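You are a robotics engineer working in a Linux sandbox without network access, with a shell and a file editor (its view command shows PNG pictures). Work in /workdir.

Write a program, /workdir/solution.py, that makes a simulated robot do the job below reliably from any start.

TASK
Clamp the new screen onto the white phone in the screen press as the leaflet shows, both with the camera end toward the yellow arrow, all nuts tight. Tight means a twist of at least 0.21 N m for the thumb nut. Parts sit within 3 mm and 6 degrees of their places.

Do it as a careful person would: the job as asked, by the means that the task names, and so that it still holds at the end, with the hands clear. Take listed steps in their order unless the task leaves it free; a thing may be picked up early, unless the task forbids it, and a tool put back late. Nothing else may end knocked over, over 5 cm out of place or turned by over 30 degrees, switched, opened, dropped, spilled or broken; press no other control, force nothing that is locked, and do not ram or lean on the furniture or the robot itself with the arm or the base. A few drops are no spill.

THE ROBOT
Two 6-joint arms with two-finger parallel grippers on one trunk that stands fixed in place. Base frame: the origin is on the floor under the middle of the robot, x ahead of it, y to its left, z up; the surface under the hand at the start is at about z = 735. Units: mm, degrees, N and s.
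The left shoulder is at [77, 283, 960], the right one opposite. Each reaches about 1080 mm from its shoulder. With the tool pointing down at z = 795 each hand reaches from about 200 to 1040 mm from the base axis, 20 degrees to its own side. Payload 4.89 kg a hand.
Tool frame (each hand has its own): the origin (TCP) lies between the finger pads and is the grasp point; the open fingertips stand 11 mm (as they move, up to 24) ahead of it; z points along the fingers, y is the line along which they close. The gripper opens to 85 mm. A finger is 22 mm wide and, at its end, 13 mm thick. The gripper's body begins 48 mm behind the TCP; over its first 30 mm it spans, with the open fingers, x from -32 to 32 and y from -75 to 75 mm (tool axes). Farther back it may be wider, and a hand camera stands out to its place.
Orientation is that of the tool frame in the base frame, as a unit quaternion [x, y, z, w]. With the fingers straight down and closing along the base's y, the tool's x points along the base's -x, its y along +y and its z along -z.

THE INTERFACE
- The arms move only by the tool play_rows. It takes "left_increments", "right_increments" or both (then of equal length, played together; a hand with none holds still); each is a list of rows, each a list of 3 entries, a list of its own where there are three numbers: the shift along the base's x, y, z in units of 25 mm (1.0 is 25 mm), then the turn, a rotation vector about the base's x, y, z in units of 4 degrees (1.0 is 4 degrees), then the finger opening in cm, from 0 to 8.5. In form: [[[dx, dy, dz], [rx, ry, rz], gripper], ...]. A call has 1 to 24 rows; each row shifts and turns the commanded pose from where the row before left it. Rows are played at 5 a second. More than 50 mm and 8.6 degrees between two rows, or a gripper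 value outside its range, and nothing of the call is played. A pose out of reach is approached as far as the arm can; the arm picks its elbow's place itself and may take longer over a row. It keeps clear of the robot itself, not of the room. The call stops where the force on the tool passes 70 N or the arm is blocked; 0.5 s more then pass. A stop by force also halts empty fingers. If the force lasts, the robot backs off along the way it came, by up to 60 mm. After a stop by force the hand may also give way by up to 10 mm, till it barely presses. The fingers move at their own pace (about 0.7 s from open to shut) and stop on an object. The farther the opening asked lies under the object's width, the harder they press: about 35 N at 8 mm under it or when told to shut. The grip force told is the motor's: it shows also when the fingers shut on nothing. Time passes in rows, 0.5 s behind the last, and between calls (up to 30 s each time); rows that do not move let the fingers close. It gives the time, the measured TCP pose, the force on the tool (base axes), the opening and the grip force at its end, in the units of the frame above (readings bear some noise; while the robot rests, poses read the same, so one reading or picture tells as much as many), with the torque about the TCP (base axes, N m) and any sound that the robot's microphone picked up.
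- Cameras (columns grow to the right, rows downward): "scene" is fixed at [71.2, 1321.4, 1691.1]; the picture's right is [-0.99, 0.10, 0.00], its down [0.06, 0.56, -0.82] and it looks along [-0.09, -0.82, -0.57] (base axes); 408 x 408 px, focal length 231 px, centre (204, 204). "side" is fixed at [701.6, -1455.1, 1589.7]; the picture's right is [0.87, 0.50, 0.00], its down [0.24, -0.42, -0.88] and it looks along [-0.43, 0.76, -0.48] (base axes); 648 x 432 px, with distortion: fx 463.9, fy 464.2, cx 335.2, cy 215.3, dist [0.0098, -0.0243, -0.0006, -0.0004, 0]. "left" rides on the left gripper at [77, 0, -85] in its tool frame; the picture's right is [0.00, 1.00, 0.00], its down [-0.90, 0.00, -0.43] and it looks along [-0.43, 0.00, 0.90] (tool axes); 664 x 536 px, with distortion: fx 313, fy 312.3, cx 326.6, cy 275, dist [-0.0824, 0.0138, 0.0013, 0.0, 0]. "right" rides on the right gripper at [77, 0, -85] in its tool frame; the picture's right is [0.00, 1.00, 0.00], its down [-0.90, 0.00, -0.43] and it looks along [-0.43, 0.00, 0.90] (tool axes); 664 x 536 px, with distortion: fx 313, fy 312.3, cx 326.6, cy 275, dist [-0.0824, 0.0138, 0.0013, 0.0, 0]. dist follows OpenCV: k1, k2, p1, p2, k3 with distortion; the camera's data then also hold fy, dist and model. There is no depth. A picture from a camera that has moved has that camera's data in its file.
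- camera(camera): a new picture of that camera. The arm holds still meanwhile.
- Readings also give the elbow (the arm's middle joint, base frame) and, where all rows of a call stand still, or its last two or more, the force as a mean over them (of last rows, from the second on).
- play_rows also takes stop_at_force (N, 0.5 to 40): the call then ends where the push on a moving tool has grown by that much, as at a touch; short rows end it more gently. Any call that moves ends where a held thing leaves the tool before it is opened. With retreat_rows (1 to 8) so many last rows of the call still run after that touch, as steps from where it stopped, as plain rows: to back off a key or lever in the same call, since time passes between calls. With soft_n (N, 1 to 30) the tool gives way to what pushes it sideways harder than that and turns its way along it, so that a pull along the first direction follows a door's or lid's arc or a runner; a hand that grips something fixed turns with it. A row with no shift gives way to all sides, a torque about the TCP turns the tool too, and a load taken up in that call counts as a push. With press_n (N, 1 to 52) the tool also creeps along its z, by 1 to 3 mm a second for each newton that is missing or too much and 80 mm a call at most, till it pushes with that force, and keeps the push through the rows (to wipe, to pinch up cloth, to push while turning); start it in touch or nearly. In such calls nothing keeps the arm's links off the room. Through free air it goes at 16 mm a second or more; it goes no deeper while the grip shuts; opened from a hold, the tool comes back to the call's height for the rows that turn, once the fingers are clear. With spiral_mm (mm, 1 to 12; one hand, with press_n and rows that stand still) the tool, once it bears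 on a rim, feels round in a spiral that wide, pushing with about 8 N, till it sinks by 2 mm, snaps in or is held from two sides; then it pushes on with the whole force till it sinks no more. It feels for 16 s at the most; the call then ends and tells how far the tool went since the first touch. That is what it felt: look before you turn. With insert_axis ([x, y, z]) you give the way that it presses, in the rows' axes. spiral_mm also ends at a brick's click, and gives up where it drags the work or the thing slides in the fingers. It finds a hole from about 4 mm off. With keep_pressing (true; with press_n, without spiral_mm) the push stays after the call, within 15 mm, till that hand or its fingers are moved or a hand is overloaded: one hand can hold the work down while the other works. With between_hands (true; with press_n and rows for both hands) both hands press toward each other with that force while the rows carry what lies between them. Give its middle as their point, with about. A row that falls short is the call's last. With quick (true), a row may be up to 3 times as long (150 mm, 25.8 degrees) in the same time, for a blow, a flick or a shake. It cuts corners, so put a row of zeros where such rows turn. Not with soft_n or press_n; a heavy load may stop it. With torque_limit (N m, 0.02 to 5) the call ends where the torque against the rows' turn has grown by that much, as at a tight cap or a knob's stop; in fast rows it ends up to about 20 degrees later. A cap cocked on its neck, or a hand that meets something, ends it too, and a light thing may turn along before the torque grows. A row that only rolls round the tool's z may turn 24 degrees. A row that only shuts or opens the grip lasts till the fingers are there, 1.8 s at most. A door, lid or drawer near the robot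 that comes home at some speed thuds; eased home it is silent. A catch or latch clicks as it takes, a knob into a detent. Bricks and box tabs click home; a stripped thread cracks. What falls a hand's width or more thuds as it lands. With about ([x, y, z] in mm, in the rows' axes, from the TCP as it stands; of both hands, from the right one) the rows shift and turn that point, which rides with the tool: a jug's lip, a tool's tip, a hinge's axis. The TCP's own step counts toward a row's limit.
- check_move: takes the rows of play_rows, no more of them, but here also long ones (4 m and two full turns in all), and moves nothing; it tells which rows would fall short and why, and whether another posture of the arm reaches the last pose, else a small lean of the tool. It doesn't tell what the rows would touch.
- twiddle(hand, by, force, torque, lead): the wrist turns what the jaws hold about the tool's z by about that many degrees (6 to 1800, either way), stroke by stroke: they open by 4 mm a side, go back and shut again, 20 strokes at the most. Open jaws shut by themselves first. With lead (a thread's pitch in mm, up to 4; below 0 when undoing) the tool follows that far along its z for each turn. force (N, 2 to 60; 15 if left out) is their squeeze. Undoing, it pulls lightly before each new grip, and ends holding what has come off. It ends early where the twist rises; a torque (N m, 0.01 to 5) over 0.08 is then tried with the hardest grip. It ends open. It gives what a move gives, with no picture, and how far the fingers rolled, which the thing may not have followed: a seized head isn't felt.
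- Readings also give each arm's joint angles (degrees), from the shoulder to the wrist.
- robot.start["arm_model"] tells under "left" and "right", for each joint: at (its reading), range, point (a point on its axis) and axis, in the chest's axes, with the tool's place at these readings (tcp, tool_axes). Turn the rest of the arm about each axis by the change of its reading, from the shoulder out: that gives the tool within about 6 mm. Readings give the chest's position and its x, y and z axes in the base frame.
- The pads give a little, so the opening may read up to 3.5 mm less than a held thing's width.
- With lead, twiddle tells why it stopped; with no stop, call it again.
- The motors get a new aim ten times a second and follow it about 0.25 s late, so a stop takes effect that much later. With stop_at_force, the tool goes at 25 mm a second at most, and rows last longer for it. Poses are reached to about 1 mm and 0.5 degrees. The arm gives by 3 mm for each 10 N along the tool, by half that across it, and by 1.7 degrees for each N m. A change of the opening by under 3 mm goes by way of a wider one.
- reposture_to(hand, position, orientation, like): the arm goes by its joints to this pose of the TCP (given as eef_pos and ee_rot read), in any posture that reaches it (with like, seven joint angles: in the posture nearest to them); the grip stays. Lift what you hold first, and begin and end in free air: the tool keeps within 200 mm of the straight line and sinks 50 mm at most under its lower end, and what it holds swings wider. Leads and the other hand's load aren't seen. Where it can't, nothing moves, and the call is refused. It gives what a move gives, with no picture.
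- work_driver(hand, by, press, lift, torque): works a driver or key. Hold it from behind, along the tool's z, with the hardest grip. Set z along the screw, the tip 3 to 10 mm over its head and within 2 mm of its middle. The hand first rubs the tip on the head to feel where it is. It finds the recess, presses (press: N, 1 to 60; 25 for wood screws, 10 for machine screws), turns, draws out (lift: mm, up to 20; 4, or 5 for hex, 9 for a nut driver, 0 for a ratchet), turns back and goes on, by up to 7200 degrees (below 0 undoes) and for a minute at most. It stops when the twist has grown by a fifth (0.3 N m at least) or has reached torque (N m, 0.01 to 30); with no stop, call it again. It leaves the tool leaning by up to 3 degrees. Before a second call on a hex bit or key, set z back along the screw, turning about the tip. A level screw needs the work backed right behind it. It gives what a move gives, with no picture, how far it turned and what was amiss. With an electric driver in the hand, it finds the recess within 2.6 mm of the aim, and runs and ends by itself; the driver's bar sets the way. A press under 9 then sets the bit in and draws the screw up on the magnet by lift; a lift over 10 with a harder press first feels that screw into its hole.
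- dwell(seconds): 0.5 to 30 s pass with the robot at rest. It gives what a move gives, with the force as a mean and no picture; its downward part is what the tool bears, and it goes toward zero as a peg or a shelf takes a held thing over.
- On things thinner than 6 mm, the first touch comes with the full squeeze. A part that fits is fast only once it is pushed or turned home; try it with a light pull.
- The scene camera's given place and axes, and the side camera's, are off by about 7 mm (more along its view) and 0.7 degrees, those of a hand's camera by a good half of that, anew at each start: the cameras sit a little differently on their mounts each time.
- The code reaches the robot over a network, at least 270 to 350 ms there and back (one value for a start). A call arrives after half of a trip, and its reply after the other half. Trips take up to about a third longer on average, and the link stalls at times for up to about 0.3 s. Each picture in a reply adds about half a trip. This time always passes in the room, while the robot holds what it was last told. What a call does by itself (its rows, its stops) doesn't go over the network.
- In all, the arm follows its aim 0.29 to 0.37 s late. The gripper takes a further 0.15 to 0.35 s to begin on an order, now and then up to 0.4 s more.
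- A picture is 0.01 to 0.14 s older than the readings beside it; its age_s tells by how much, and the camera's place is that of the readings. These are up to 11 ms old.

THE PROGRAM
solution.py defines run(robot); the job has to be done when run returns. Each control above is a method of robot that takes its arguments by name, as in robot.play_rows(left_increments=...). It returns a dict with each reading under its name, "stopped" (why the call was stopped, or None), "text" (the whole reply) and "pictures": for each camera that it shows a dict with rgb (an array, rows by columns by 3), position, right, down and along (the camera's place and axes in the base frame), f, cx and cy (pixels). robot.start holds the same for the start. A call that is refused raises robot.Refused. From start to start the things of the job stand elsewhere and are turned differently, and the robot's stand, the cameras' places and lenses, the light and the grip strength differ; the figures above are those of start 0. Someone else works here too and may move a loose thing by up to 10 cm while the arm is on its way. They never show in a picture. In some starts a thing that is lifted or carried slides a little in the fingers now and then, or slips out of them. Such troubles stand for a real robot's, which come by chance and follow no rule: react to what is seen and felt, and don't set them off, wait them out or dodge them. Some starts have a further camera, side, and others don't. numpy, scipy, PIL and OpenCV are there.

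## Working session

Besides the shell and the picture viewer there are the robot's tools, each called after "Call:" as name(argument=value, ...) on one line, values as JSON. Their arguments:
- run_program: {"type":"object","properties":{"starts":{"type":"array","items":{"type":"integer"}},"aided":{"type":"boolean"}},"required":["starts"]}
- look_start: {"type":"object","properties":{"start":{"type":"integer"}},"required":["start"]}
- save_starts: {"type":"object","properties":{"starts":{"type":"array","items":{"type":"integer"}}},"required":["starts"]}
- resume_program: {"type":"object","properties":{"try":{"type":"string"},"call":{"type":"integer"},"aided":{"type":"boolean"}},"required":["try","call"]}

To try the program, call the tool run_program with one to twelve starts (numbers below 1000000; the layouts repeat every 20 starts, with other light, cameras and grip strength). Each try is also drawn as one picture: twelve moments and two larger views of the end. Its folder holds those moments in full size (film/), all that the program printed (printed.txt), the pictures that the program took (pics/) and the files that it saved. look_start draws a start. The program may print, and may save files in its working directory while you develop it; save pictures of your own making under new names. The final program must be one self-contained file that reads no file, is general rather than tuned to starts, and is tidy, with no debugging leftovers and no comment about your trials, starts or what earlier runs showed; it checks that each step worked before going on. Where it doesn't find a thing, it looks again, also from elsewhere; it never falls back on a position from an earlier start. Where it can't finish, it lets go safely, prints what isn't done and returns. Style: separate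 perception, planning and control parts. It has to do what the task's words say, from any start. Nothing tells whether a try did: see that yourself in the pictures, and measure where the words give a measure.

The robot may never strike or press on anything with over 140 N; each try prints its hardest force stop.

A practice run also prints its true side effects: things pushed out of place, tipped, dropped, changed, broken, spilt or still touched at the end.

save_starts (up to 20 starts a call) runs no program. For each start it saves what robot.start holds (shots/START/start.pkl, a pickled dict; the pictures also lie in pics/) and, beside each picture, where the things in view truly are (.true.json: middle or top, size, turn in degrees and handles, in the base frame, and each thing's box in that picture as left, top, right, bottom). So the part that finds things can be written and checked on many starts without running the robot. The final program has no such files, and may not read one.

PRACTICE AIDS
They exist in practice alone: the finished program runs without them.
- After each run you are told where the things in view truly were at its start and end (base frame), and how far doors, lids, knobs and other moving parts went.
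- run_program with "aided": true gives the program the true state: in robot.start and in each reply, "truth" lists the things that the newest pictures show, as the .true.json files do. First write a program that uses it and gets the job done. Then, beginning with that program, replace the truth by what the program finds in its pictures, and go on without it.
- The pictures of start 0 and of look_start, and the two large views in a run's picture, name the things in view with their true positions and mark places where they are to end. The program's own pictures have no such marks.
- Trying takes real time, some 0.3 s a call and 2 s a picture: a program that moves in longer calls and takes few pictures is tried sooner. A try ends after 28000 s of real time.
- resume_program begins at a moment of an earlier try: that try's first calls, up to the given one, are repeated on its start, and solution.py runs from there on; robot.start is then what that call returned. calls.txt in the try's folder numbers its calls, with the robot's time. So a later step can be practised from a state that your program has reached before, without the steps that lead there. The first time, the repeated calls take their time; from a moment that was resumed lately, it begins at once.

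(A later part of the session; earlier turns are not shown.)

```bash
cd /workdir/dev/src; cat 50_plan.py 60_control.py
```

```text
# =============================================================================
# Planning: seats, viewpoints, grasps, pushes, free spots and paths
# =============================================================================

HOVER_HEIGHT = 122.0        # of the TCP over the mat; the empty hand clears the press there
CLUTTER_HEIGHT = 85.0       # allowed for whatever stands around the mat
PITCHES = (-15, 15, 30)     # a leaning tool reaches nearer to the trunk than an upright one


def seats():
    """The places of all parts in the press's frame, in the leaflet's order."""
    places = {BAR: [(36, 0, 90), (-36, 0, 90)], BUFFER: [(*stud, 0) for stud in STUDS]}
    places[NUT] = places[BUFFER]
    heights = np.cumsum([kind.height for kind in PARTS])
    return [Thing(kind, Pose.level(x, y, height, yaw))
            for kind, height in zip(PARTS, heights) for x, y, yaw in places.get(kind, [(0, 0, 0)])]


def alike_poses(thing):
    """All poses in which the thing would look and fit the same."""
    return [thing.pose.nudged([0, 0, 0, 0, 0, angle]) for angle in range(0, 360, thing.kind.symmetry)]


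def viewpoint(target, heading, pitch, distance):
    """The tool pose at which the clear part of the hand camera's picture is centred on a target."""
    axes = downward(heading, pitch)
    return Pose(axes, target - axes @ (distance * CLEAR_SIGHT + CAMERA_PLACE))


def survey_viewpoints(mat, round_number):
    """For each quarter of the mat a list of tool poses, the best first; later rounds look from elsewhere."""
    frame = Pose.level(*mat.p, wrap(mat.yaw, 180))
    shift = 25 * ((round_number + 1) % 3 - 1)
    return [[viewpoint(frame.apply([x + shift, y, 0]), heading + shift, pitch, 310)
             for pitch in (10, 0, -12, -24, 22) for heading in (0, 40, -40)]
            for x, y in [(-75, -125), (-75, 125), (110, 125), (110, -125)]]


def press_viewpoints(press):
    """Three lists of tool poses that look at the press from different sides."""
    return [[viewpoint(press.p + 10 * UP, heading + swing, pitch + lean, distance)
             for lean in (0, -12, 12) for swing in (0, 30, -30)]
            for heading, pitch, distance in [(-80, -20, 240), (0, 12, 220), (80, -20, 240)]]


class Terrain:
    """How high everything on the bench stands, less the thing that is to be moved."""

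    def __init__(self, bench, without=None):
        self.bench, self.grid = bench, bench.grid
        self.on_mat = self.grid.cover(MAT.body(bench.mat))
        self.heights = bench.level - MAT.height * ~self.on_mat
        for thing in bench.ribs() + bench.press_parts() + bench.stack() + bench.loose:
            if not (without and thing.kind is without.kind and coincide(thing, without)):
                cells = self.grid.cover(thing.body(0.8))
                tops = np.minimum(thing.top_at(self.grid.points[cells]), thing.body()[:, 2].max())
                if without and thing in bench.loose and bench.lies_on(without, thing):
                    tops = np.clip(without.top_at(self.grid.points[cells]) - without.kind.height, tops - 2, tops)
                self.heights[cells] = np.maximum(self.heights[cells], tops)
        clutter = cv2.dilate(bench.clutter.astype(np.uint8), self.grid.disc(6))
        self.depth_in_clutter = self.grid.step * cv2.distanceTransform(clutter, cv2.DIST_L2, 3)

    def room_under(self, points):
        return (points[:, 2] - lookup(self.grid.cells(points), self.heights)).min()

    def intrusion(self, points):
        """How far points reach in among the things around the mat, whose heights are not known."""
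        low = points[points[:, 2] < self.bench.level + CLUTTER_HEIGHT]
        return min(lookup(self.grid.cells(low), self.depth_in_clutter).max(initial=0), 25.0)

    def share_on_unexplained(self, points):
        strange = lookup(self.grid.cells(points[points[:, 2] < self.bench.level + 15]), self.bench.unexplained)
        return strange.sum() / max(len(strange), 1)

    def highest_near(self, point, radius):
        near = np.linalg.norm(self.grid.points[..., :2] - point[:2], axis=-1) < radius
        return self.heights[near].max(initial=self.bench.level + CLUTTER_HEIGHT * self.bench.clutter[near].any())

    def resting_pose(self, thing):
        """The thing's pose without the slight slant, or the slight gap under it, that measuring leaves."""
        pose = thing.pose if thing.pose.tilt > 2.5 else thing.pose.levelled()
        cells = self.grid.cover(thing.body())
        underside = Thing(thing.kind, pose).top_at(self.grid.points[cells]) - thing.kind.height
        gap = (underside - self.heights[cells]).min(initial=np.inf)
        return pose.raised(-gap) if 0 < gap < 3 else pose

    def clears_hand(self, pose, kind):
        """Whether the hand behind the fingertips, holding a part and then letting go, touches nothing."""
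        hand = swept_by_hand(kind.width, kind.width + 9)
        return self.room_under(pose.advanced(tip_reach(kind.width)).apply(hand[hand[:, 2] < -12])) > 0

    def crowding(self):
        """From 0 to 1, how unfit each cell is for a thing to lie on: taken, or too near the trunk."""
        bench, (x, y, _) = self.bench, np.moveaxis(self.grid.points, -1, 0)
        taken = 1.0 * ((self.heights > bench.level + 1) | bench.unexplained | ~self.on_mat)
        for rib in bench.ribs():
            taken[self.grid.cover(rib.body(1))] *= 0.5
        return np.maximum(taken, np.clip((np.maximum(280, 180 + 0.6 * np.abs(y)) - x) / 100, 0, 1))


class Approach:
    """One way to put the fingertips down beside a thing. `top` is an upright tool frame where they pass the
    height of its top face; the tool leans by `pitch` about their lower corner. They go down at `opening`
    and then close to `width`; depths are those of the closed fingertips."""

    def __init__(self, thing, top, pitch, width, opening):
        self.thing, self.top, self.width, self.opening = thing, top, width, opening
        self.lean = Pose(turn([0, pitch, 0])) @ Pose(p=(8 * np.sign(pitch), 0, -tip_reach(width)))
        self.swing = (tip_reach(width) - tip_reach(opening)) * np.cos(np.radians(pitch))
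        self.cost = 0.1 * abs(pitch)
        self.way = np.zeros(3)      # of the fingers once they are down

    def at_depth(self, depth):
        return self.top.advanced(depth) @ self.lean

    def depth_at(self, tool):
        return (self.top.inverse() @ tool @ self.lean.inverse()).p[2]

    def hand_at(self, depth):
        return self.at_depth(depth).advanced(tip_reach(self.width)).apply(swept_by_hand(self.width, self.opening))

    def sink(self, wanted, terrain):
        """Settle on the depth, as near to the wanted one as there is room for, and count the risks."""
        shares = np.linspace(0, 1, int(np.linalg.norm(self.way) / 10) + 1)
        hand = np.vstack([self.hand_at(wanted) + share * self.way for share in shares])
        self.depth = wanted + min(0.0, terrain.room_under(hand) - 0.3)
        self.holds = self.depth > min(0.5 * self.thing.kind.height, 4.5)
        self.pose, self.standoff = self.at_depth(self.depth), self.at_depth(-6)
        rise = max(terrain.bench.level + HOVER_HEIGHT, self.thing.pose.p[2] + 60) - self.pose.p[2]
        self.hover = self.pose.advanced(rise / self.pose.R[2, 2])
        self.failures = terrain.bench.failures_at(self.thing)
        repeats = sum(np.linalg.norm(self.pose.p - tried.p) < 7 and abs(wrap(self.pose.yaw - tried.yaw, 180)) < 20
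                      for tried in self.failures)
        self.cost += (15 * max(0.0, 0.85 - self.thing.quality) + 4 * repeats + 12 * terrain.share_on_unexplained(hand)
                      + (0.25 + 0.75 * len(self.failures)) * terrain.intrusion(hand))

    def course(self):
        """The poses that follow the hover, and one a little beyond them toward the trunk, as a margin."""
        return (self.standoff.at_height(self.hover.p[2]), self.pose.shifted((-8, 0, -8)), self.pose.shifted(self.way))


class Grasp(Approach):
    """Taking a thing from above, with the tool turned by `angle`, shifted along the thing by `offset`,
    rolled against it by `roll`, and with the open fingers `gap` away from its sides."""

    GAP_COSTS = {6.0: 0.0, 4.0: 1.5, 2.5: 4.0, 1.5: 10.0}

    def __init__(self, thing, face, terrain, angle, offset, roll, pitch, gap):
        kind, self.face = thing.kind, face
        middle = face.nudged([offset, 0, -kind.height / 2, roll, 0, 0])
        lower_edge = kind.height / 2 - kind.width / 2 * np.sin(np.radians(abs(roll)))
        top = middle.nudged([0, 0, lower_edge, 0, 0, angle]) @ Pose(POINTING_DOWN)
        super().__init__(thing, top, pitch, kind.width, kind.width + 2 * gap)
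        self.sink(max(kind.height - 0.5, 3.5), terrain)
        self.suits_press = not pitch and abs(offset) <= (12 if kind in LAYERS else 36)     # clear of the studs
        self.cost += (10 * (1 - min(self.depth, kind.height) / kind.height) + self.GAP_COSTS[gap]
                      + 0.1 * abs(offset) + 0.3 * abs(roll) + 3 * len(self.failures))

    def held(self):
        """The thing as it will sit in the tool's frame."""
        return Thing(self.thing.kind, self.pose.inverse() @ self.face)


class Push(Approach):
    """Shoving a thing along `way` with the shut fingers, which reach `depth` below `height` behind it."""

    def __init__(self, thing, terrain, way, height, depth, heading, pitch):
        body, ahead = thing.body(), way / np.linalg.norm(way)
        super().__init__(thing, Pose(downward(heading), (*body.mean(0)[:2], height)), pitch, 0.0, 0.0)
        hand = self.hand_at(depth)
        overlap = (hand[hand[:, 2] < body[:, 2].max() + 2] @ ahead).max() - (body @ ahead).min()
        self.top, self.way = self.top.shifted(-(overlap + 4) * ahead), way + 4 * ahead
        self.sink(depth, terrain)


def grasps_of(thing, bench, awkward=False):
    """The grasps of a thing that leave its neighbours alone; if asked for, also leaning and far-out ones."""
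    terrain, kind = Terrain(bench, thing), thing.kind
    face, slant = terrain.resting_pose(thing), np.degrees(np.arcsin(thing.pose.R[2, 1]))
    rolls = [0.0] + (np.clip([-slant / 2, -slant], -15, 15).tolist() if kind in LAYERS and abs(slant) > 2.5 else [])
    near, far = ([0], [0]) if kind.is_round else (range(-36, 37, 4), range(-48, 49, 8))
    stances = set(itertools.product(near, rolls, [0]))
    if awkward:
        stances.update(itertools.product(far, [0], PITCHES))
        stances.update(itertools.product(far, rolls + [-12, -6, 6, 12] * (not kind.is_round), [0]))
    grasps = []
    for angle, stance in itertools.product(range(0, 360, min(kind.symmetry, 180)), sorted(stances)):
        options = [Grasp(thing, face, terrain, angle, *stance, gap) for gap in Grasp.GAP_COSTS]
        grasps += sorted((grasp for grasp in options if grasp.holds), key=lambda grasp: grasp.cost)[:1]
    return grasps


def pushes_along(way, thing, terrain, height, depth):
    bearing = np.degrees(np.arctan2(way[1], way[0]))
    pushes = [Push(thing, terrain, way, height, depth, bearing + angle, pitch)
              for angle in (0, 90, 180, 270) for pitch in (0, *PITCHES)]
    return [push for push in pushes if push.holds]


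def pushes_of(thing, bench):
    """The shoves that slide a clearly seen thing over the mat, the cheaper the more room it has afterward."""
    kind, terrain, pushes = thing.kind, Terrain(bench, thing), []
    face = Thing(kind, terrain.resting_pose(thing))
    for angle, distance in itertools.product(range(0, 360, 45 if kind.is_round else 90), (35, 60)):
        ahead = turn([0, 0, thing.pose.yaw + angle])[:, 0]
        way, corners = distance * ahead, thing.body()
        if thing.quality > 0.8 and within(MAT.body(bench.mat)[:4, :2], thing.pose.p + way) > 30:
            passed = terrain.crowding[bench.grid.cover(np.vstack([corners, corners + way]))].mean()
            around = terrain.crowding[bench.grid.cover(thing.body(15) + way)].mean()
            rear = thing.pose.p + ahead * ((corners - thing.pose.p) @ ahead).min()
            for push in pushes_along(way, thing, terrain, face.top_at(rear), max(kind.height - 1, 3.5)):
                push.cost += 6 + 15 * (passed + around)
                pushes.append(push)
    return pushes


def topplings_of(thing, bench):
    """The shoves at its highest part that tip a fallen thing upright: a nut onto its collar."""
    axis = thing.pose.R[:, 2] * [1, 1, 0]
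    top, terrain = thing.body()[:, 2].max(), Terrain(bench)
    return [push for side in ((-1,) if thing.kind is NUT else (-1, 1))
            for push in pushes_along(24 * side * axis / np.linalg.norm(axis), thing, terrain, top, 7.0)]


def laid_flat(held):
    """A held thing's pose in the tool frame once it is let go and its sideways slant has fallen flat."""
    normal = held.pose.R[:, 2]
    roll = np.arctan2(normal[1], -normal[2])
    middle = held.pose.advanced(-held.kind.height / 2).p + held.kind.width / 2 * abs(np.sin(roll)) * UP
    return Pose(turn([-np.degrees(roll), 0, 0]) @ held.pose.R, middle).advanced(held.kind.height / 2)


def tool_poses_for(held, place):
    """The tool poses that put a held thing in a place."""
    return [pose @ laid_flat(held).inverse() for pose in alike_poses(place)]


def cheapest(options, arm):
    """Of options (added cost, approach, seat or None) the best approach that the arm can make, with its seat."""
    def is_refused(pose):
        return any(np.linalg.norm(pose.p - other.p) < 12 and abs(wrap(pose.yaw - other.yaw)) < 20
                   and np.linalg.norm(pose.R[:, 2] - other.R[:, 2]) < 0.07 for other in refused)

    def gets_to(seat, grasp):
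        return any(arm.reaches(goal) and arm.reaches(goal.raised(70)) for goal in tool_poses_for(grasp.held(), seat))

    refused = []
    for _, plan, seat in sorted(options, key=lambda option: option[0] + option[1].cost + arm.effort(option[1].hover)):
        if not is_refused(plan.pose) and arm.reaches(plan.pose) and (seat is None or gets_to(seat, plan)):
            if arm.way_to(plan.hover, *plan.course()):
                return plan, seat
            refused.append(plan.pose)
    return None, None


def uppermost(thing, bench):
    """The thing itself, or what lies on top of it."""
    things = [thing]
    for _ in range(3):
        things = [upper for lower in things for upper in bench.covers(lower) or [lower]]
    return things


def obstacles_to(kind, bench):
    """What might be moved so that a part of the kind can be taken, each with the cost of that detour."""
    def strange_area_around(thing):
        return bench.unexplained[bench.grid.cover(thing.body(20))].sum()

    def crowds(other):
        return max(part.overlap(other, 25)[0] for part in parts)

    parts = bench.of_kind(kind)
    if parts:
        neighbours = sorted(filter(crowds, bench.loose), key=crowds, reverse=True)
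        ranked = [(8, part) for part in parts] + list(zip(itertools.count(14), neighbours))
    else:
        layers = sorted((thing for thing in bench.loose if thing.kind in LAYERS), key=strange_area_around, reverse=True)
        ranked = list(zip(itertools.count(8, 8), layers))
    return {upper: detour for detour, thing in ranked[::-1] for upper in uppermost(thing, bench)}


def next_move(seat, arm, bench, moved):
    """The best grasp of a part for the seat, and that seat; else a way to shift the part or something in
    its way, and None. `moved` lists the kinds that were shifted for this seat already."""
    parts = bench.of_kind(seat.kind)
    options = [(0, grasp, seat) for part in parts if not bench.covers(part)
               for grasp in grasps_of(part, bench) if grasp.suits_press]
    easy = cheapest([option for option in options if option[1].cost < 9], arm)
    if easy[0]:
        return easy
    options = [option for option in options if option[1].cost >= 9]
    for thing, detour in obstacles_to(seat.kind, bench).items():
        repeats = moved.count(thing.kind)
        if repeats < thing.kind.count + 2 * bool(parts):
            plans = grasps_of(thing, bench, awkward=True) + pushes_of(thing, bench)
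            options += [(detour + 3 * repeats, plan, None) for plan in plans]
    options += [(0, push, None) for thing in bench.fallen for push in topplings_of(thing, bench)]
    return cheapest(options, arm)


def free_spots(kind, origin, terrain):
    """Places on the mat with room for a thing and the fingers, away from where it lay; best first."""
    bench, grid = terrain.bench, terrain.grid
    crowding = np.maximum(terrain.crowding, grid.cover(kind.body(origin, 5)))
    way = np.linalg.norm(grid.points[..., :2] - (origin.p[:2] + bench.mat.p[:2]) / 2, axis=-1)
    window, spots = Grid(grid.frame, (180, 180), grid.step), []
    for yaw in range(0, 180, 45 if kind.is_round else 15):
        frame = grid.frame.nudged([0, 0, 0, 0, 0, yaw])
        fingers = frame.apply(lifted(rounded_box(40, kind.width + 50, 0), 0))
        cost = cv2.filter2D(crowding, -1, window.cover(kind.body(frame, 6)) + 0.3 * window.cover(fingers)) + 0.1 * way
        best = np.unravel_index(cost.argmin(), cost.shape)
        spots.append((cost[best], Pose(frame.R, (*grid.points[best][:2], bench.level + kind.height))))
    return [pose for _, pose in sorted(spots, key=lambda pair: pair[0])]


def carrying_path(straight, hang, terrain):
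    """A straight path raised in one arch over all that stands near it; `hang` is the load's reach below the TCP."""
    heights = np.array([terrain.highest_near(pose.p, 95) + hang + 10 for pose in straight])
    heights[[0, -1]] = np.maximum(heights[[0, -1]], [straight[0].p[2], straight[-1].p[2]])
    heights = np.minimum(np.maximum.accumulate(heights), np.maximum.accumulate(heights[::-1])[::-1])
    for k in range(len(heights) - 2, 0, -1):
        heights[k] = max(heights[k], heights[k + 1] - 15)
    return [pose.at_height(height) for pose, height in zip(straight, heights)]


# =============================================================================
# Control: one arm
# =============================================================================

class Setback(Exception):
    """A step did not work as planned."""


class Chain:
    """Kinematics of one arm, to judge reach and to unwind the wrist the right way round."""

    def __init__(self, model, chest):
        self.rest = np.array(model["at"], float)
        self.limits = np.array(model["range"], float)
        self.axes = np.array(model["axis"], float) @ chest.R.T
        self.points = chest.apply(model["point"])
        self.tool = chest @ Pose(np.array(model["tool_axes"]).T, model["tcp"])
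        self.moving = self.limits[:, 1] > self.limits[:, 0]

    def forward(self, joints):
        """The tool's pose and its Jacobian (mm and degrees for each degree)."""
        link, axes, points = Pose(), [], []
        for axis, point, angle in zip(self.axes, self.points, joints - self.rest):
            axes.append(link.R @ axis)
            points.append(link.apply(point))
            rotation = turn(axis * angle)
            link = link @ Pose(rotation, point - rotation @ point)
        tool = link @ self.tool
        return tool, np.c_[np.radians(np.cross(axes, tool.p - np.array(points))), axes].T

    def solve(self, goal, margin=4.0):
        """Joint angles for the goal in the starting posture, or None if it is out of reach."""
        joints = self.rest.copy()
        joints[-1] += self.axes[-1, 2] * wrap(goal.yaw - self.tool.yaw)
        for _ in range(40):
            tool, jacobian = self.forward(joints)
            miss = np.r_[goal.p - tool.p, turn_vector(goal.R @ tool.R.T)]
            if np.abs(miss).max() < 0.5:
                joints[-1] = wrap(joints[-1])
                room = np.minimum(joints - self.limits[:, 0], self.limits[:, 1] - joints)
                return joints if room[self.moving].min() > margin else None
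            step = np.linalg.solve(jacobian.T @ jacobian + 0.01 * np.eye(len(joints)), jacobian.T @ miss)
            joints = joints + step / max(1.0, np.abs(step).max() / 15)
        return None

    def spin(self, joints_from, joints_to):
        """The turn about the vertical that the first and the last joint make together."""
        change = joints_to - joints_from
        return change[0] * self.axes[0, 2] + change[-1] * self.axes[-1, 2]


class Arm:
    """Moves one hand and keeps track of its commanded pose and of what it holds."""

    ROWS_PER_CALL = 24
    LOAD_LOST = "left the tool"

    def __init__(self, robot, side):
        self.robot, self.side = robot, side
        start = robot.start
        self.read(start)
        self.aim = self.pose
        self.asked_opening = min(self.opening, FULL_OPENING)
        self.held = None        # posed in the tool frame
        chest = Pose(np.array(start["chest axes"]).T, start["chest position"])
        self.chain = Chain(start["arm_model"][side], chest)
        self.mount = Mount(start["pictures"][side], self.pose)

    def read(self, reply):
        side = self.side
        self.reply = reply
        self.pose = Pose(Rotation.from_quat(reply[side + "_ee_rot"]).as_matrix(), reply[side + "_eef_pos"])
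        self.force = np.array(reply[side + "_contact_force"], float)
        self.opening = float(reply[side + "_grip_width"])
        self.squeeze = float(reply[side + "_gripper_force"])
        self.joints = np.array(reply[side + "_joint angles"], float)

    def view_of(self, picture):
        return View(picture, self.pose, self.opening, self.mount)

    def look(self):
        reply = self.robot.camera(camera=self.side)
        return self.view_of(reply["pictures"][self.side])

    def load(self):
        """The held thing in the base frame."""
        return Thing(self.held.kind, self.pose @ self.held.pose)

    def grips(self, kind):
        return self.opening > self.asked_opening + 3 and -4 < self.opening - kind.width < 3

    def reaches(self, pose):
        return self.chain.solve(pose) is not None

    def is_near(self, pose):
        return np.linalg.norm((pose.p - self.aim.p)[:2]) < 25 and abs(wrap(pose.yaw - self.aim.yaw)) < 25

    def effort(self, pose):
        """A cost for a pose that is far away or winds the wrist up."""
        outward = pose.p - self.chain.points[0]
        wrist = wrap(pose.heading - np.degrees(np.arctan2(outward[1], outward[0])))
        return (wrist / 120) ** 2 + np.linalg.norm(pose.p - self.aim.p) / 500 - 1.5 * self.is_near(pose)

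    def waypoints(self, goals, step=40.0, angle=8.0):
        """Poses along straight lines through the goals, with the wrist turning the way it can."""
        poses, joints = [self.aim], self.joints
        for goal in goals:
            start = poses[-1]
            spin = wrap(goal.yaw - start.yaw)
            solved = self.chain.solve(goal, margin=-10)
            if solved is not None:
                spin += 360 * round((self.chain.spin(joints, solved) - spin) / 360)
                joints = solved
            lean = turn_vector(turn(-spin * UP) @ goal.R @ start.R.T)
            count = np.ceil(max(np.linalg.norm(goal.p - start.p) / step, (abs(spin) + np.linalg.norm(lean)) / angle, 1))
            poses += [Pose(turn(share * spin * UP) @ turn(share * lean) @ start.R, start.p + share * (goal.p - start.p))
                      for share in np.arange(1, count + 1) / count]
        return poses

    def rows(self, poses):
        return [[((b.p - a.p) / 25).tolist(), (turn_vector(b.R @ a.R.T) / 4).tolist(), self.asked_opening / 10]
                for a, b in zip(poses, poses[1:])]

    def can_follow(self, *goals):
        """Whether the robot itself finds the way through the goals in reach and clear of its body."""
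        rows = self.rows(self.waypoints(goals, 150, 45))[:self.ROWS_PER_CALL]
        return not any("fall short" in key for key in self.robot.check_move(**{self.side + "_increments": rows}))

    def play(self, poses, **options):
        """Pass through the poses, one a row; tells whether all rows ran."""
        rows = self.rows(poses)
        for first in range(0, len(rows), self.ROWS_PER_CALL):
            chunk = {self.side + "_increments": rows[first:first + self.ROWS_PER_CALL]}
            self.read(self.robot.play_rows(**chunk, **options))
            reason = self.reply["stopped"] or ""
            self.aim = self.pose if reason else poses[-1]
            if self.held and (self.LOAD_LOST in reason or not self.grips(self.held.kind)):
                kind, self.held, self.aim = self.held.kind, None, self.pose
                raise Setback(f"the {kind.name} slipped out of the fingers")
            if reason:
                return False
        return True

    def move(self, *goals, step=40.0):
        """Go through the goals in free air, `step` mm a row."""
        poses = self.waypoints(goals, step)
        for _ in range(3):
            if self.play(poses + poses[-1:]):
                distance, angle = self.aim.gap_to(self.pose)
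                if distance < 10 and angle < 4:
                    return self.trim()
                poses = [self.aim] * 3
            elif self.LOAD_LOST in self.reply["stopped"]:       # late word of a slip; the hand is free
                poses = self.waypoints(goals, step)
            else:
                raise Setback(f"the {self.side} arm was stopped: {self.reply['stopped']}")
        self.aim = self.pose
        raise Setback(f"the {self.side} arm fell short of its goal")

    def trim(self):
        """Take half of the motors' standing error into the aim, so that the next move makes it good."""
        if np.linalg.norm(self.force) < 2.5:
            half_turn = turn(turn_vector(self.aim.R.T @ self.pose.R) / 2)
            self.aim = Pose(self.aim.R @ half_turn, (self.aim.p + self.pose.p) / 2)

    def way_to(self, goal, *onward):
        """The corners of a way to the goal that keeps to the higher of its two ends, or else of the straight
        one; None if the arm can follow neither, and go on from there as given."""
        height = max(self.aim.p[2], goal.p[2])
        ways = [self.aim.at_height(height), goal.at_height(height), goal], [goal]
        return next((way for way in ways if self.can_follow(*way, *onward)), None)

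    def travel(self, goal):
        """Go to a pose in free air; tells whether there was a way."""
        way = self.reaches(goal) and self.way_to(goal)
        if way:
            self.move(*way)
        return bool(way)

    def settle(self, goal, tolerance=0.45):
        """Come to rest at the goal as exactly as the motors allow; the height may be off twice as far."""
        for _ in range(6):
            if np.linalg.norm((self.pose.p - goal.p) * [1, 1, 0.5]) < tolerance and goal.gap_to(self.pose)[1] < 0.8:
                return
            self.move(goal, step=10)
        if goal.gap_to(self.pose)[0] > 3.5:
            raise Setback(f"the {self.side} arm does not come to its goal")

    def feel(self, goal, force, step=2.0, expected_within=0.0):
        """Go slowly toward the goal until something is touched; tells whether it was. A jolt of the arm feels
        like a touch too, so it takes two stops in one place, or one as near to the goal as was expected."""
        for _ in range(5):
            before = self.pose
            touched = not self.play(self.waypoints([goal], step), stop_at_force=force)
            self.trim()
            if not touched or before.gap_to(self.pose)[0] < 1 or goal.gap_to(self.pose)[0] < expected_within:
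                break
        return touched

    def feel_for_hole(self):
        self.play([self.aim] * 5, press_n=10, spiral_mm=3)
        self.aim = self.pose

    def grip(self, opening):
        self.asked_opening = opening
        self.play([self.aim] * 4)

    def twiddle(self, angle, torque):
        """Turn a nut down its thread; gives how far the fingers rolled and the twist at which they stopped, or 0."""
        reply = self.robot.twiddle(hand=self.side, by=angle, lead=THREAD_PITCH, torque=torque)
        self.read(reply)
        self.aim, self.held = self.pose, None
        self.asked_opening = min(self.opening, FULL_OPENING)
        rolled, reason = abs(float(reply["fingers rolled"])), reply["stopped"] or ""
        slipped_at = re.search(r"at about ([\d.]+) N m", reason)
        if slipped_at:
            return rolled, float(slipped_at[1])
        if "twist" in reason:
            return rolled, torque
        if reason or rolled < 1:
            raise Setback(f"the thumb nut could not be turned: {reason}")
        return rolled, 0.0
```

```bash
cd /workdir/dev/src; cat 70_job.py; cd ..; cat dbg.py exp4.py resume.py
```

```text
# =============================================================================
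# Control: looking, handling and the job itself
# =============================================================================

TABLE_HEIGHT = 735.0        # a first guess; the press's measured height replaces it
HIGH = 1070.0               # a height of the TCP that clears all on the table
FALL_HEIGHTS = (28.0, 42.0, 56.0, 70.0)


def locate_mat(robot, arms):
    """The mat's rough pose from the first pictures; if they do not show it, the hands look around."""
    pictures = robot.start["pictures"]
    views = [View(pictures["scene"])] + [arm.view_of(pictures[arm.side]) for arm in arms]
    for arm, heading in itertools.product(arms, (0, 60, -60, 0)):
        mat = find_mat(views, TABLE_HEIGHT + MAT.height)
        if mat:
            return mat
        arm.move(Pose(downward(heading), arm.aim.p))
        views.append(arm.look())
    raise Setback("the mat with the press is not to be seen")


def park(arm):
    """Take an arm up and out to its own side, so far that its shoulder turns away from the mat too."""
    side = np.sign(arm.chain.points[0, 1])
    raised = Pose(downward(0), (np.clip(arm.aim.p[0], 450, 600), arm.aim.p[1], max(arm.aim.p[2], 890)))
    arm.move(raised, raised.at_height(HIGH), Pose(raised.R, (480, 600 * side, HIGH)),
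             Pose(downward(90 * side), (100, 880 * side, HIGH)))


class Scout:
    """Takes the hand's camera around and keeps the bench up to date."""

    def __init__(self, arm, bench):
        self.arm, self.bench, self.rounds = arm, bench, 0

    def look_from(self, choices):
        """A view from the first reachable pose of each list."""
        views = [self.arm.look() for poses in choices if any(map(self.arm.travel, poses))]
        return views or [self.arm.look()]

    def survey(self, heights=()):
        """Look the whole mat over, and the press from three sides."""
        bench, mount = self.bench, self.arm.mount
        self.arm.asked_opening = FULL_OPENING
        for _ in range(4):
            views = self.look_from(survey_viewpoints(bench.mat, self.rounds))
            self.rounds += 1
            if not bench.find_press(views):
                bench.lay_mat(find_mat(views, bench.level) or bench.mat)
                continue
            views += self.look_from(press_viewpoints(bench.press))
            if bench.measure_press(views) if mount.calibrated else bench.calibrate(mount, views):
                bench.measure_mat(views)
                bench.loose, bench.fallen = [thing for thing in bench.loose if thing.quality > 0.8], []
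                bench.update(views, heights)
                return
        raise Setback("the press is not to be seen")

    def glance(self):
        """Bring what the camera sees from here up to date."""
        view, bench = self.arm.look(), self.bench
        if share_in_sight(Thing(PRESS, bench.press), view) > 0.7 and not bench.measure_press([view]):
            raise Setback("the press is not where it was")
        bench.update([view])

    def check_seat(self, seat):
        """Look down on a seat; gives the part in it."""
        view = self.arm.look()
        part = self.bench.placed(seat).body(0.5)
        seen = self.bench.measure_press([view], [part]) and self.bench.seen_in(seat, [view])
        if not seen:
            raise Setback(f"the {seat.kind.name} is not seen in its place")
        return seen


class Handler:
    """What the hand does with the parts."""

    def __init__(self, arm, bench):
        self.arm, self.bench = arm, bench

    def hover(self, plan):
        self.arm.asked_opening = max(plan.opening, 30.0)
        if not self.arm.travel(plan.hover):
            raise Setback(f"the arm finds no way to the {plan.thing.kind.name}")

    def rise(self):
        """Straight up, slowly at first, until the hand clears the press."""
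        arm, height = self.arm, self.bench.level + HOVER_HEIGHT
        if arm.aim.p[2] < height + 20:
            steps = [arm.aim.raised(6), arm.aim.raised(12), arm.aim.raised(24)]
            arm.move(*steps, arm.aim.at_height(max(height, arm.aim.p[2] + 45)))

    def reach_down(self, plan):
        """Put the fingers down beside the thing; where they cannot go deep, feel for what it lies on."""
        arm, name, shallow = self.arm, plan.thing.kind.name, plan.depth < 3.6
        if arm.asked_opening != plan.opening:
            arm.grip(plan.opening)
        arm.move(plan.standoff.at_height(arm.aim.p[2]))
        if arm.feel(plan.standoff, 5, step=4):
            raise Setback(f"the hand met something on its way down to the {name}")
        arm.settle(plan.standoff, 0.7)
        if arm.feel(plan.at_depth(plan.depth + shallow * (plan.swing + 1.5)), 4):
            if plan.depth_at(arm.pose) - plan.swing < min(0.4 * plan.depth, plan.depth - 2):
                raise Setback(f"the fingers did not get down beside the {name}")
            bite = 1.0 if shallow and plan.swing else -0.2
            arm.move(arm.pose.shifted((bite - plan.swing) * plan.top.R[:, 2]))
        elif abs(plan.depth_at(arm.pose) - plan.depth) > 0.8:
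            arm.move(plan.pose)

    def pick(self, grasp):
        arm, kind = self.arm, grasp.thing.kind
        self.bench.failures.append((grasp.thing, grasp.pose))      # until it has worked
        self.reach_down(grasp)
        arm.grip(kind.width - 9)
        if not arm.grips(kind):
            arm.grip(grasp.opening)
            raise Setback(f"the fingers did not close on the {kind.name}")
        arm.held = grasp.held()
        arm.held.pose.p = (arm.pose.inverse() @ grasp.face).p * [1, 0, 1]
        if arm.feel(grasp.pose.raised(10), 12, step=4):
            arm.held = None
            arm.grip(grasp.opening)
            raise Setback(f"the {kind.name} does not come up")
        self.bench.loose.remove(grasp.thing)
        self.bench.failures.pop()

    def shove(self, push):
        """Push a thing along the mat, or over; it stops at whatever resists."""
        arm, thing = self.arm, push.thing
        self.bench.failures.append((thing, push.pose))      # counts for as long as the thing lies there
        self.reach_down(push)
        start = arm.aim
        arm.feel(start.shifted(push.way), 12, step=4)
        thing.pose, self.bench.fallen = thing.pose.shifted(0.9 * (arm.aim.p - start.p)), []
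        arm.move(arm.aim.shifted(-3 * push.way / np.linalg.norm(push.way)))
        self.rise()
        arm.grip(FULL_OPENING)

    def carry(self, goals, rise, terrain):
        """Take the held thing to at least `rise` above the best of the tool poses; gives that pose."""
        arm = self.arm
        for goal in sorted(goals, key=arm.effort):
            above = goal.raised(rise)
            if arm.reaches(goal) and arm.reaches(above):
                hang = max(pose.p[2] - arm.held.kind.body(pose @ arm.held.pose)[:, 2].min() for pose in (arm.aim, goal))
                hang = max(hang, tip_reach(arm.opening)) + 0.05 * arm.held.kind.length      # a long part may droop
                path = carrying_path(arm.waypoints([above], 35), hang, terrain)
                if arm.can_follow(*path[::4], goal):
                    arm.move(*path)
                    return goal
        return None

    def release(self):
        arm = self.arm
        width, arm.held = arm.held.kind.width, None
        arm.grip(width + 9)
        self.rise()

    def lay_down(self, height):
        """Lower the held thing onto whatever is below it, expected with the TCP at `height`, and let go."""
        arm = self.arm
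        if not arm.feel(arm.aim.at_height(height + 12), 4, step=4):
            arm.feel(arm.aim.at_height(height - 4), 4)
        self.bench.loose.append(Thing(arm.held.kind, arm.load().pose, MIN_QUALITY))
        self.release()

    def set_aside(self, origin, rise=18.0):
        """Lay the held thing down on a free spot of the mat, away from `origin`."""
        held, terrain = self.arm.held, Terrain(self.bench)
        for spot in free_spots(held.kind, origin, terrain):
            places = [Thing(held.kind, spot), Thing(held.kind, spot.nudged(HALF_TURN))]
            goals = [goal for place in places for goal in tool_poses_for(held, place)]
            goal = self.carry([goal for goal in goals if terrain.clears_hand(goal, held.kind)], rise, terrain)
            if goal:
                return self.lay_down(goal.p[2])
        raise Setback(f"there is no room to lay the {held.kind.name} down")

    def measure_load(self, view):
        """The held part as a view shows it."""
        kind, expected = self.arm.held.kind, self.arm.load().pose
        spread = (4, 1, 1, 1, 2, 3) if kind.is_round else (5, 1.5, 4, 4, 5, 2)
        seen = fit_pose(kind, expected, [view], spread, WIDE[1:])
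        if seen.quality < 0.7:
            seen = clearest([seen, fit_pose(kind, expected, [view], LOOSE, (16, 11) + WIDE)])
        return seen

    def aim_at(self, seat):
        """Measure the held part and the press in one picture; gives the tool pose that seats the part."""
        arm, bench, kind = self.arm, self.bench, seat.kind
        view = arm.look()
        seen = self.measure_load(view)
        if seen.quality < 0.55:
            raise Setback(f"the {kind.name} is not seen in the fingers")
        arm.held = Thing(kind, arm.pose.inverse() @ seen.pose)
        if not bench.measure_press([view], [seen.body(1)]):
            raise Setback("the press is not where it was")
        goal = min(tool_poses_for(arm.held, bench.placed(seat)), key=lambda pose: pose.gap_to(arm.pose)[1])
        if goal.tilt < 2:
            goal = Pose(downward(goal.heading), goal.p)
            goal = goal.shifted(bench.placed(seat).pose.p - goal.apply(laid_flat(arm.held).p))
        if not Terrain(bench).clears_hand(goal, kind):
            raise Setback(f"the {kind.name} sits too far askew in the fingers")
        return goal

    def catches_on_guides(self, height):
        """Lower a layer by `height` to between the guides; tells whether one of them tipped it in the fingers."""
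        arm = self.arm
        arm.feel(arm.aim.raised(-height), 10)
        seen = self.measure_load(arm.look())
        return abs(turn_vector(arm.load().pose.R.T @ seen.pose.R)[1]) > 2.5

    def push_home(self, goal, enough):
        """Lower the held part until at most `enough` is left, or as far as it goes; gives what is left."""
        self.arm.feel(self.arm.aim.at_height(goal.p[2] - 2.5), 10, expected_within=enough + 2.5)
        return self.arm.pose.p[2] - goal.p[2]

    def insert(self, seat):
        """Bring the held part into its seat, a nut onto its thread; the fingers keep hold of it."""
        arm, bench, kind = self.arm, self.bench, seat.kind
        bottom = seat.pose.p[2] - kind.height
        entry = (GUIDE.height if kind in LAYERS else STUD.height) - bottom + 2
        if not self.carry(tool_poses_for(arm.held, bench.placed(seat)), STUD.height - bottom + 7, Terrain(bench)):
            raise Setback(f"the arm cannot bring the {kind.name} to its place")
        goal = self.aim_at(seat)
        for attempt in range(4):
            if kind in LAYERS or attempt or goal.tilt > 2 or np.linalg.norm((goal.p - arm.pose.p)[:2]) > 4:
                arm.move(goal.at_height(max(arm.aim.p[2], goal.p[2] + entry + 2)), goal.raised(entry + 2), step=15)
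                goal = self.aim_at(seat)
            arm.settle(goal.raised(entry))
            if not (kind is SCREEN and self.catches_on_guides(entry - 6)):
                fingertips = goal.apply([(x, 0, tip_reach(kind.width)) for x in (-11, 11)])[:, 2].min()
                home = THREAD_ENTRY if kind is NUT else max(0.0, bench.press.p[2] + bottom - fingertips)
                left = self.push_home(goal, home + 1.5)
                if attempt and left > max(home + 2.5, entry - 6):
                    arm.feel_for_hole()
                    left = self.push_home(goal, home + 1.5)
                if left < home + 2.5:
                    return
            arm.move(arm.aim.at_height(goal.p[2] + entry + 2), step=6)
        raise Setback(f"the {kind.name} does not go into its place")

    def screw(self, depth, torque):
        """Turn the nut between the fingers down by `depth`, or until it resists with the torque,
        and rise from it. Gives the angle turned and the twist that was reached."""
        wanted, turned, twists = 360 * depth / THREAD_PITCH, 0.0, [0.0]
        while wanted - turned > 20 and max(twists) < torque and np.count_nonzero(twists) < 3:
            rolled, twist = self.arm.twiddle(min(wanted - turned, 1800), torque)
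            turned += rolled
            twists.append(twist)
        self.rise()
        return turned, max(twists)


class Job:
    """The leaflet's steps in their order, each checked and, if need be, tried again."""

    ATTEMPTS = 8
    SNUG, ENOUGH, TIGHT = 0.08, 0.23, 0.3       # N m
    STAYED_PUT = 45.0       # the fingers may roll that far on a nut that is tight already

    def __init__(self, robot, arm, bench):
        self.robot, self.arm, self.bench = robot, arm, bench
        self.scout, self.hand = Scout(arm, bench), Handler(arm, bench)
        self.seats = seats()

    def run(self):
        for seat in self.seats:
            self.persist(self.fit_nut if seat.kind is NUT else self.fit_part, seat)
        self.tighten_nuts()

    def left_undone(self):
        empty = [seat for seat in self.seats if seat not in self.bench.mounted]
        return [f"fit the {seat.kind.name}" for seat in empty] + ["tighten the nuts"]

    def persist(self, step, seat):
        """Do a step; after a setback, take stock and begin it anew."""
        for attempt in range(self.ATTEMPTS):
            try:
                if attempt:
                    self.take_stock(seat)
                return step(seat)
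            except (Setback, self.robot.Refused) as setback:
                print(f"Setback with the {seat.kind.name}: {setback}")
        raise Setback(f"no success with the {seat.kind.name} in {self.ATTEMPTS} attempts")

    def get_clear(self):
        """Empty the hand and take it up from the bench."""
        arm = self.arm
        if arm.squeeze > 8 and not arm.held:
            arm.grip(min(arm.opening + 9, FULL_OPENING))
        self.hand.rise()
        if arm.held:
            self.hand.set_aside(self.bench.press, rise=CLUTTER_HEIGHT)

    def take_stock(self, seat):
        """Get clear and look everything over; the part may have dropped into its seat, or anywhere."""
        bench = self.bench
        self.get_clear()
        self.scout.survey(FALL_HEIGHTS)
        if seat not in bench.mounted and bench.seen_in(seat, bench.views):
            bench.mount(seat)

    def fetch(self, seat):
        """Take the part for a seat in hand, first moving whatever is in its way."""
        bench, moved, surveyed, looked = self.bench, [], False, False
        for _ in range(24):
            if not bench.of_kind(seat.kind) and not surveyed:
                self.scout.survey()
                surveyed = True
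                if seat.kind.is_round and not bench.of_kind(seat.kind):
                    bench.find_fallen(seat.kind)
            plan, leads_to_seat = next_move(bench.placed(seat), self.arm, bench, moved)
            if plan is None:
                break
            if not (looked and self.arm.is_near(plan.hover)):
                self.hand.hover(plan)
            elif isinstance(plan, Push):
                self.hand.shove(plan)
                moved, surveyed = moved + [plan.thing.kind], False
            else:
                self.hand.pick(plan)
                if leads_to_seat:
                    return
                self.hand.set_aside(plan.thing.pose)
                moved, surveyed = moved + [plan.thing.kind], False
            self.scout.glance()
            looked = True
        raise Setback("it is not to be found within reach")

    def fit_part(self, seat):
        if seat not in self.bench.mounted:
            self.fetch(seat)
            self.hand.insert(seat)
            self.hand.release()
            self.scout.check_seat(seat)
            self.bench.mount(seat)

    def fit_nut(self, seat):
        """Run a nut down until it nearly bears; any farther, it would lever up the bar's other end."""
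        if seat not in self.bench.mounted:
            self.fetch(seat)
            self.hand.insert(seat)
            self.hand.screw(THREAD_ENTRY - 0.4, self.SNUG)
        else:
            self.hand.hover(self.grasp_on(self.bench.placed(seat)))
        for _ in range(3):
            nut = self.scout.check_seat(seat)
            self.bench.mount(seat)
            height = nut.pose.p[2] - self.bench.placed(seat).pose.p[2]
            if height < 2.2:
                return
            self.turn_nut(nut, min(height, THREAD_ENTRY) - 1, self.SNUG)
        raise Setback("it does not run down its thread")

    def grasp_on(self, nut):
        grasps = grasps_of(Thing(NUT, nut.pose.levelled()), self.bench)
        grasp, _ = cheapest([(0, grasp, None) for grasp in grasps], self.arm)
        if grasp is None:
            raise Setback("the fingers have no room beside it")
        return grasp

    def turn_nut(self, nut, depth, torque):
        self.hand.reach_down(self.grasp_on(nut))
        return self.hand.screw(depth, torque)

    def tighten(self, seat):
        """Turn a mounted nut tight; gives the angle that took."""
        self.hand.hover(self.grasp_on(self.bench.placed(seat)))
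        turned, twist = self.turn_nut(self.scout.check_seat(seat), 4.0, self.TIGHT)
        if twist < self.ENOUGH:
            raise Setback(f"it does not draw tight, but turns at {twist:.2f} N m")
        return turned

    def tighten_nuts(self):
        """Go round crosswise until no nut gives any more, since each one eases its neighbours."""
        nuts = [seat for seat in self.seats if seat.kind is NUT]
        for _ in range(5):
            if max([self.persist(self.tighten, seat) for seat in nuts]) < self.STAYED_PUT:
                return
        raise Setback("the nuts keep giving")

    def withdraw(self):
        """Leave the bench with empty hands."""
        try:
            self.get_clear()
        except Setback:
            if self.arm.held:
                self.hand.lay_down(self.bench.level + 10)
        park(self.arm)


def run(robot):
    job = None
    try:
        arms = [Arm(robot, "right"), Arm(robot, "left")]
        bench = Bench(locate_mat(robot, arms))
        working, idle = arms[::-1] if bench.mat.p[1] > 0 else arms
        job = Job(robot, working, bench)
        park(idle)
        job.run()
        print("The screen is clamped onto the phone and all four nuts are tight.")
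    except (Setback, robot.Refused) as setback:
        print(f"Stopped: {setback}. Not done: {', '.join(job.left_undone()) if job else 'the whole job'}.")
    try:
        if job:
            job.withdraw()
    except (Setback, robot.Refused) as setback:
        print(f"The hand could not be drawn back: {setback}.")

import pickle,time,traceback,re
np.set_printoptions(precision=2,suppress=True,linewidth=170)
_log=open('log.txt','w');_n=[0];_calls=[0];_J=[None]
def ps(p): return f"({p.p[0]:.1f},{p.p[1]:.1f},{p.p[2]:.1f}) y{p.yaw:.1f} t{p.tilt:.1f}"
def log(*a): print(*a,file=_log,flush=True)
def _extra(a): return [l for l in a.reply['text'].split('\n') if not l.startswith(('left','right','chest','clock','stopped'))] or ''
def st(a,tag): log(f"  [{tag}] #{_calls[0]} t={a.reply['clock']} {ps(a.pose)} F{a.force} w={a.opening} g={a.reply[a.side+'_gripper_force']}", (a.reply['stopped'] or '')[:60 if 'changed by' in (a.reply['stopped'] or '') else 300], _extra(a))
class _R:
    def __init__(s,r): s._r=r;s.start=r.start;s.Refused=r.Refused
    def __getattr__(s,k):
        f=getattr(s._r,k)
        def g(**kw):
            _calls[0]+=1;o=f(**kw)
            if k=='camera':
                _n[0]+=1;a=_J[0].arm;b=_J[0].bench
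                pickle.dump({**a.reply,**o,'mount':a.mount.values,'press':(b.press.R,b.press.p) if b and b.press else None,'held':(a.held.kind.name,a.held.pose.R,a.held.pose.p) if a.held else None},open(f'v{_n[0]:03d}.pkl','wb'))
            if k!='check_move' and k!='camera' and any('sound' in x or 'hear' in x for x in o): log('    SOUND',_calls[0],[(x,o[x]) for x in o if 'sound' in x or 'hear' in x])
            if k=='check_move' and any('fall short' in x for x in o): log('    check_move:',o['text'][:110].replace('\n',' '))
            return o
        return g
def _wrap(cls,name,after=None,before=None):
    f=getattr(cls,name)
    def g(s,*a,**k):
        if before: before(s,*a,**k)
        r=f(s,*a,**k)
        if after: after(s,r,*a,**k)
        return r
    setattr(cls,name,g)
def _things(b): return '; '.join(f'{t.kind.name[:6]} {ps(t.pose)} q{t.quality:.2f}' for t in b.loose)
_wrap(Job,'__init__',lambda s,r,*a:_J.__setitem__(0,s))
_wrap(Job,'persist',before=lambda s,step,seat:log(f'== {step.__name__} {seat.kind.name} #{_calls[0]} t={s.arm.reply["clock"]}'))
_wrap(Job,'take_stock',before=lambda s,seat:st(s.arm,'TAKE STOCK'))
_wrap(Scout,'survey',lambda s,r,*a:log(f'  survey {s.arm.side} pic{_n[0]} press {ps(s.bench.press)} mount {s.arm.mount.values-s.arm.mount.nominal} unexpl {int(s.bench.unexplained.sum()*2.25)}\n     ',_things(s.bench)))
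_wrap(Scout,'check_seat',lambda s,r,seat:log(f'  seat pic{_n[0]} q{r.quality:.2f} {ps(s.bench.placed(seat).pose.inverse()@r.pose)}'))
_wrap(Handler,'hover',lambda s,r,g:log(f'  hover pic{_n[0]+1} {g.thing.kind.name} {ps(g.thing.pose)} h{g.pose.heading:.0f} tilt{g.pose.tilt:.0f} {type(g).__name__} c{g.cost:.1f}'))
_wrap(Handler,'reach_down',lambda s,r,g:st(s.arm,f'down dz={(g.pose.inverse()@s.arm.pose).p}'),lambda s,g:log(f'  {type(g).__name__} {g.thing.kind.name} {ps(g.thing.pose)} q{g.thing.quality:.2f} h{g.pose.heading:.0f} {g.held().pose.p if isinstance(g,Grasp) else g.way} tilt{g.pose.tilt:.0f} open{g.opening:.0f} depth{g.depth:.1f} cost{g.cost:.1f}'))
_wrap(Handler,'pick',lambda s,r,g:st(s.arm,'picked'))
_wrap(Handler,'set_aside',lambda s,r,o,**k:log('  set aside',ps(s.bench.loose[-1].pose)))
_h=[None]
_wrap(Handler,'aim_at',lambda s,r,seat:log(f'  aim pic{_n[0]} held {s.arm.held.pose.p} d{(_h[0].inverse()@s.arm.held.pose).p}{turn_vector((_h[0].inverse()@s.arm.held.pose).R)} q{_q[-2:]} dpress {s.bench.press.p-_h[1].p}'),lambda s,seat:_h.__setitem__(slice(None),[s.arm.held.pose,s.bench.press]))
_wrap(Handler,'push_home',lambda s,r,g,e:st(s.arm,f'pushed {s.arm.pose.p-g.p}'))
_wrap(Arm,'feel',lambda s,r,g,f,**k:r and st(s,f'  touch{f} left {s.pose.p[2]-g.p[2]:.1f}'))
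_wrap(Arm,'feel_for_hole',lambda s,r:st(s,'spiral'))
_wrap(Arm,'twiddle',lambda s,r,by,k:st(s,f'twiddle {by:.0f} {k} T{s.reply[s.side+"_torque"]}'))
_wrap(Arm,'settle',lambda s,r,g,*a:(_calls[0]-_c0[0]>3 or np.linalg.norm(s.pose.p-g.p)>1) and log(f'    settle n={_calls[0]-_c0[0]} {s.pose.p-g.p}'),lambda s,g,*a:_c0.__setitem__(0,_calls[0]));_c0=[0]
_wrap(Arm,'trim',before=lambda s:s.aim.gap_to(s.pose)[0]>3.5 and log(f'    off #{_calls[0]} {s.pose.p-s.aim.p} F{s.force}'))
_wrap(Handler,'shove',lambda s,r,g:st(s.arm,'shoved'))
_wrap(Handler,'catches_on_guides',lambda s,r,h:st(s.arm,f'guides pic{_n[0]} caught={r} q{_q[-2:]} {turn_vector(s.arm.load().pose.R.T@_L[0].pose.R)}'));_L=[None]
_wrap(Handler,'measure_load',lambda s,r,v:_L.__setitem__(0,r))
_wrap(Bench,'find_fallen',lambda s,r,k:log('  fallen',[f'{ps(t.pose)} q{t.quality:.2f}' for t in s.fallen]))
_wrap(Scout,'glance',lambda s,r:log(f'    glance pic{_n[0]} n={len(s.bench.loose)}'))
_q=[];_fp=fit_pose
def fit_pose(*a,**k):
    r=_fp(*a,**k);_q.append(round(float(r.quality),2));del _q[:-4];return r
_si=Setback.__init__
def _sinit(s,m): _si(s,m);log(f'!! SETBACK #{_calls[0]} pic{_n[0]} q{_q}',m)
Setback.__init__=_sinit
_run=run
def run(robot):
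    try:_run(_R(robot))
    except Exception: log(traceback.format_exc());raise
    log('END',_calls[0],_n[0],_J[0].arm.reply['clock'])

_rng=np.random.default_rng();_drop=[None];_T=[None]
_TN={BED:'red rubber bed',PHONE:'white phone body',SCREEN:'new screen',PAD:'yellow rubber pad',PLATE:'pressure plate',BAR:'cross bar',BUFFER:'rubber buffer',NUT:'thumb nut'}
_mv=Arm.move;_ins=Handler.insert
def _insert(s,seat):
    _drop[0]=seat if seat in _todo else None
    return _ins(s,seat)
def _move(s,*goals,**k):
    if _drop[0] and s.held and len(goals)>3:
        seat=_drop[0];_drop[0]=None;_todo.remove(seat);kind=s.held.kind
        poses=s.waypoints(goals);poses=poses+poses[-1:]*2;rows=s.rows(poses)[:24];n=max(1,len(rows)-2-int(_rng.integers(2,7)))
        for r in rows[n:]: r[2]=(kind.width+8)/10
        s.read(s.robot.play_rows(**{s.side+'_increments':rows}));s.aim=s.pose;s.held=None;s.asked_opening=kind.width+8
        s.robot.dwell(seconds=0.5);_T[0]=kind;log('DROP',kind.name,n,len(rows));raise Setback('dropped on purpose')
    return _mv(s,*goals,**k)
Arm.move=_move;Handler.insert=_insert
_lk=Arm.look;_seen={}
def _look(s):
    reply=s.robot.camera(camera=s.side)
    for t in reply.get('truth',[]):
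        if _T[0] and t['name']==_TN[_T[0]]: _seen[tuple(t['centre'])]=t
    return s.view_of(reply['pictures'][s.side])
Arm.look=_look
_ts=Job.take_stock
def _take(s,seat):
    _seen.clear()
    try:_ts(s,seat)
    finally:
        for t in _seen.values():
            c=s.bench.press.inverse().apply(t['centre'])
            if seat.kind.count==1 or t['tilt']>20 or t['foot_top_z'][0]>745: log('TRUTH',_n[0],t['name'],c.round(),'yaw',round(wrap(t['yaw']+90-s.bench.press.yaw)),'tilt',t['tilt'],t['foot_top_z'],'| seen:',[(s.bench.press.inverse().apply(u.pose.p).round().tolist(),round(u.pose.tilt),round(u.quality,2)) for u in s.bench.of_kind(seat.kind)][:4],seat in s.bench.mounted)
Job.take_stock=_take
def _jobrun(job):
    global _todo
    S=job.seats;job.seats=S[:8]+[S[11]];_todo=S[:6]+[S[7],S[11]];job.ATTEMPTS=5
    arm=job.arm;sg=1 if arm.side=='right' else -1
    job.scout.survey()
    for x,y in (227,254),(205,250),(227,290),(200,200):
        log('CORNER',x,y*sg,[int(bool(arm.reaches(p) and arm.way_to(p.raised(100),p))) for p in [Pose(downward(h),(x,y*sg,760)) for h in (0,60,-60,120,-120)]])
    for seat in job.seats:
        try: job.persist(job.fit_nut if seat.kind is NUT else job.fit_part,seat)
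        except Setback:
            log('FAILED',seat.kind.name)
            if seat.kind is not BUFFER: raise
Job.run=_jobrun

_MODEL={'left': {'at': [8.4, 8.91, 0.0, 93.32, 102.25, 89.98, 8.43], 'range': [[-170.0, 170.0], [-95.0, 112.0], [0.0, 0.0], [2.0, 164.0], [-66.0, 273.0], [-170.0, 170.0], [-175.0, 175.0]], 'point': [[60.0, 420.0, 0.0], [39.8, 283.5, 0.0], [39.8, 283.5, 0.0], [124.1, 403.5, 419.9], [503.1, 347.5, 336.8], [484.6, 221.9, 336.8], [583.5, 207.2, 236.8]], 'axis': [[0.0, 0.0, -1.0], [0.1461, 0.9893, 0.0], [0.0, 0.0, 0.0], [0.1461, 0.9893, 0.0], [-0.1461, -0.9893, 0.0], [0.9893, -0.1461, 0.0003], [-0.0002, 0.0003, 1.0]], 'slides': [False, False, False, False, False, False, False], 'tcp': [583.6, 207.2, 94.8], 'tool_axes': [[-1.0, -0.0006, -0.0002], [-0.0006, 1.0, -0.0003], [0.0002, -0.0003, -1.0]]}, 'right': {'at': [-3.97, 6.69, 0.0, 104.1, 110.8, 90.01, -3.99], 'range': [[-170.0, 170.0], [-95.0, 112.0], [0.0, 0.0], [2.0, 164.0], [-66.0, 273.0], [-170.0, 170.0], [-175.0, 175.0]], 'point': [[60.0, -420.0, 0.0], [69.6, -282.3, 0.0], [69.6, -282.3, 0.0], [109.9, -416.4, 422.1], [475.5, -441.8, 282.9], [484.3, -315.1, 282.9], [584.0, -322.1, 182.9]], 'axis': [[0.0, 0.0, 1.0], [0.0692, 0.9976, 0.0], [0.0, 0.0, 0.0], [0.0692, 0.9976, 0.0], [-0.0692, -0.9976, 0.0], [-0.9976, 0.0692, -0.0001], [0.0001, -0.0001, -1.0]], 'slides': [False, False, False, False, False, False, False], 'tcp': [584.1, -322.1, 40.9], 'tool_axes': [[-1.0, -0.0004, -0.0001], [-0.0004, 1.0, -0.0001], [0.0001, -0.0001, -1.0]]}}
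_run2=run
def run(robot):
    s=robot.start
    if 'scene' not in s.get('pictures',{}) or 'arm_model' not in s:
        s=dict(s);s.update(robot.dwell(seconds=0.5));s['pictures']={}
        for c in ('scene','left','right'): s['pictures'].update(robot.camera(camera=c)['pictures'])
        s.setdefault('arm_model',_MODEL)
        class W:
            start=s;Refused=robot.Refused
            def __getattr__(self,k): return getattr(robot,k)
        return _run2(W())
    _run2(robot)
```

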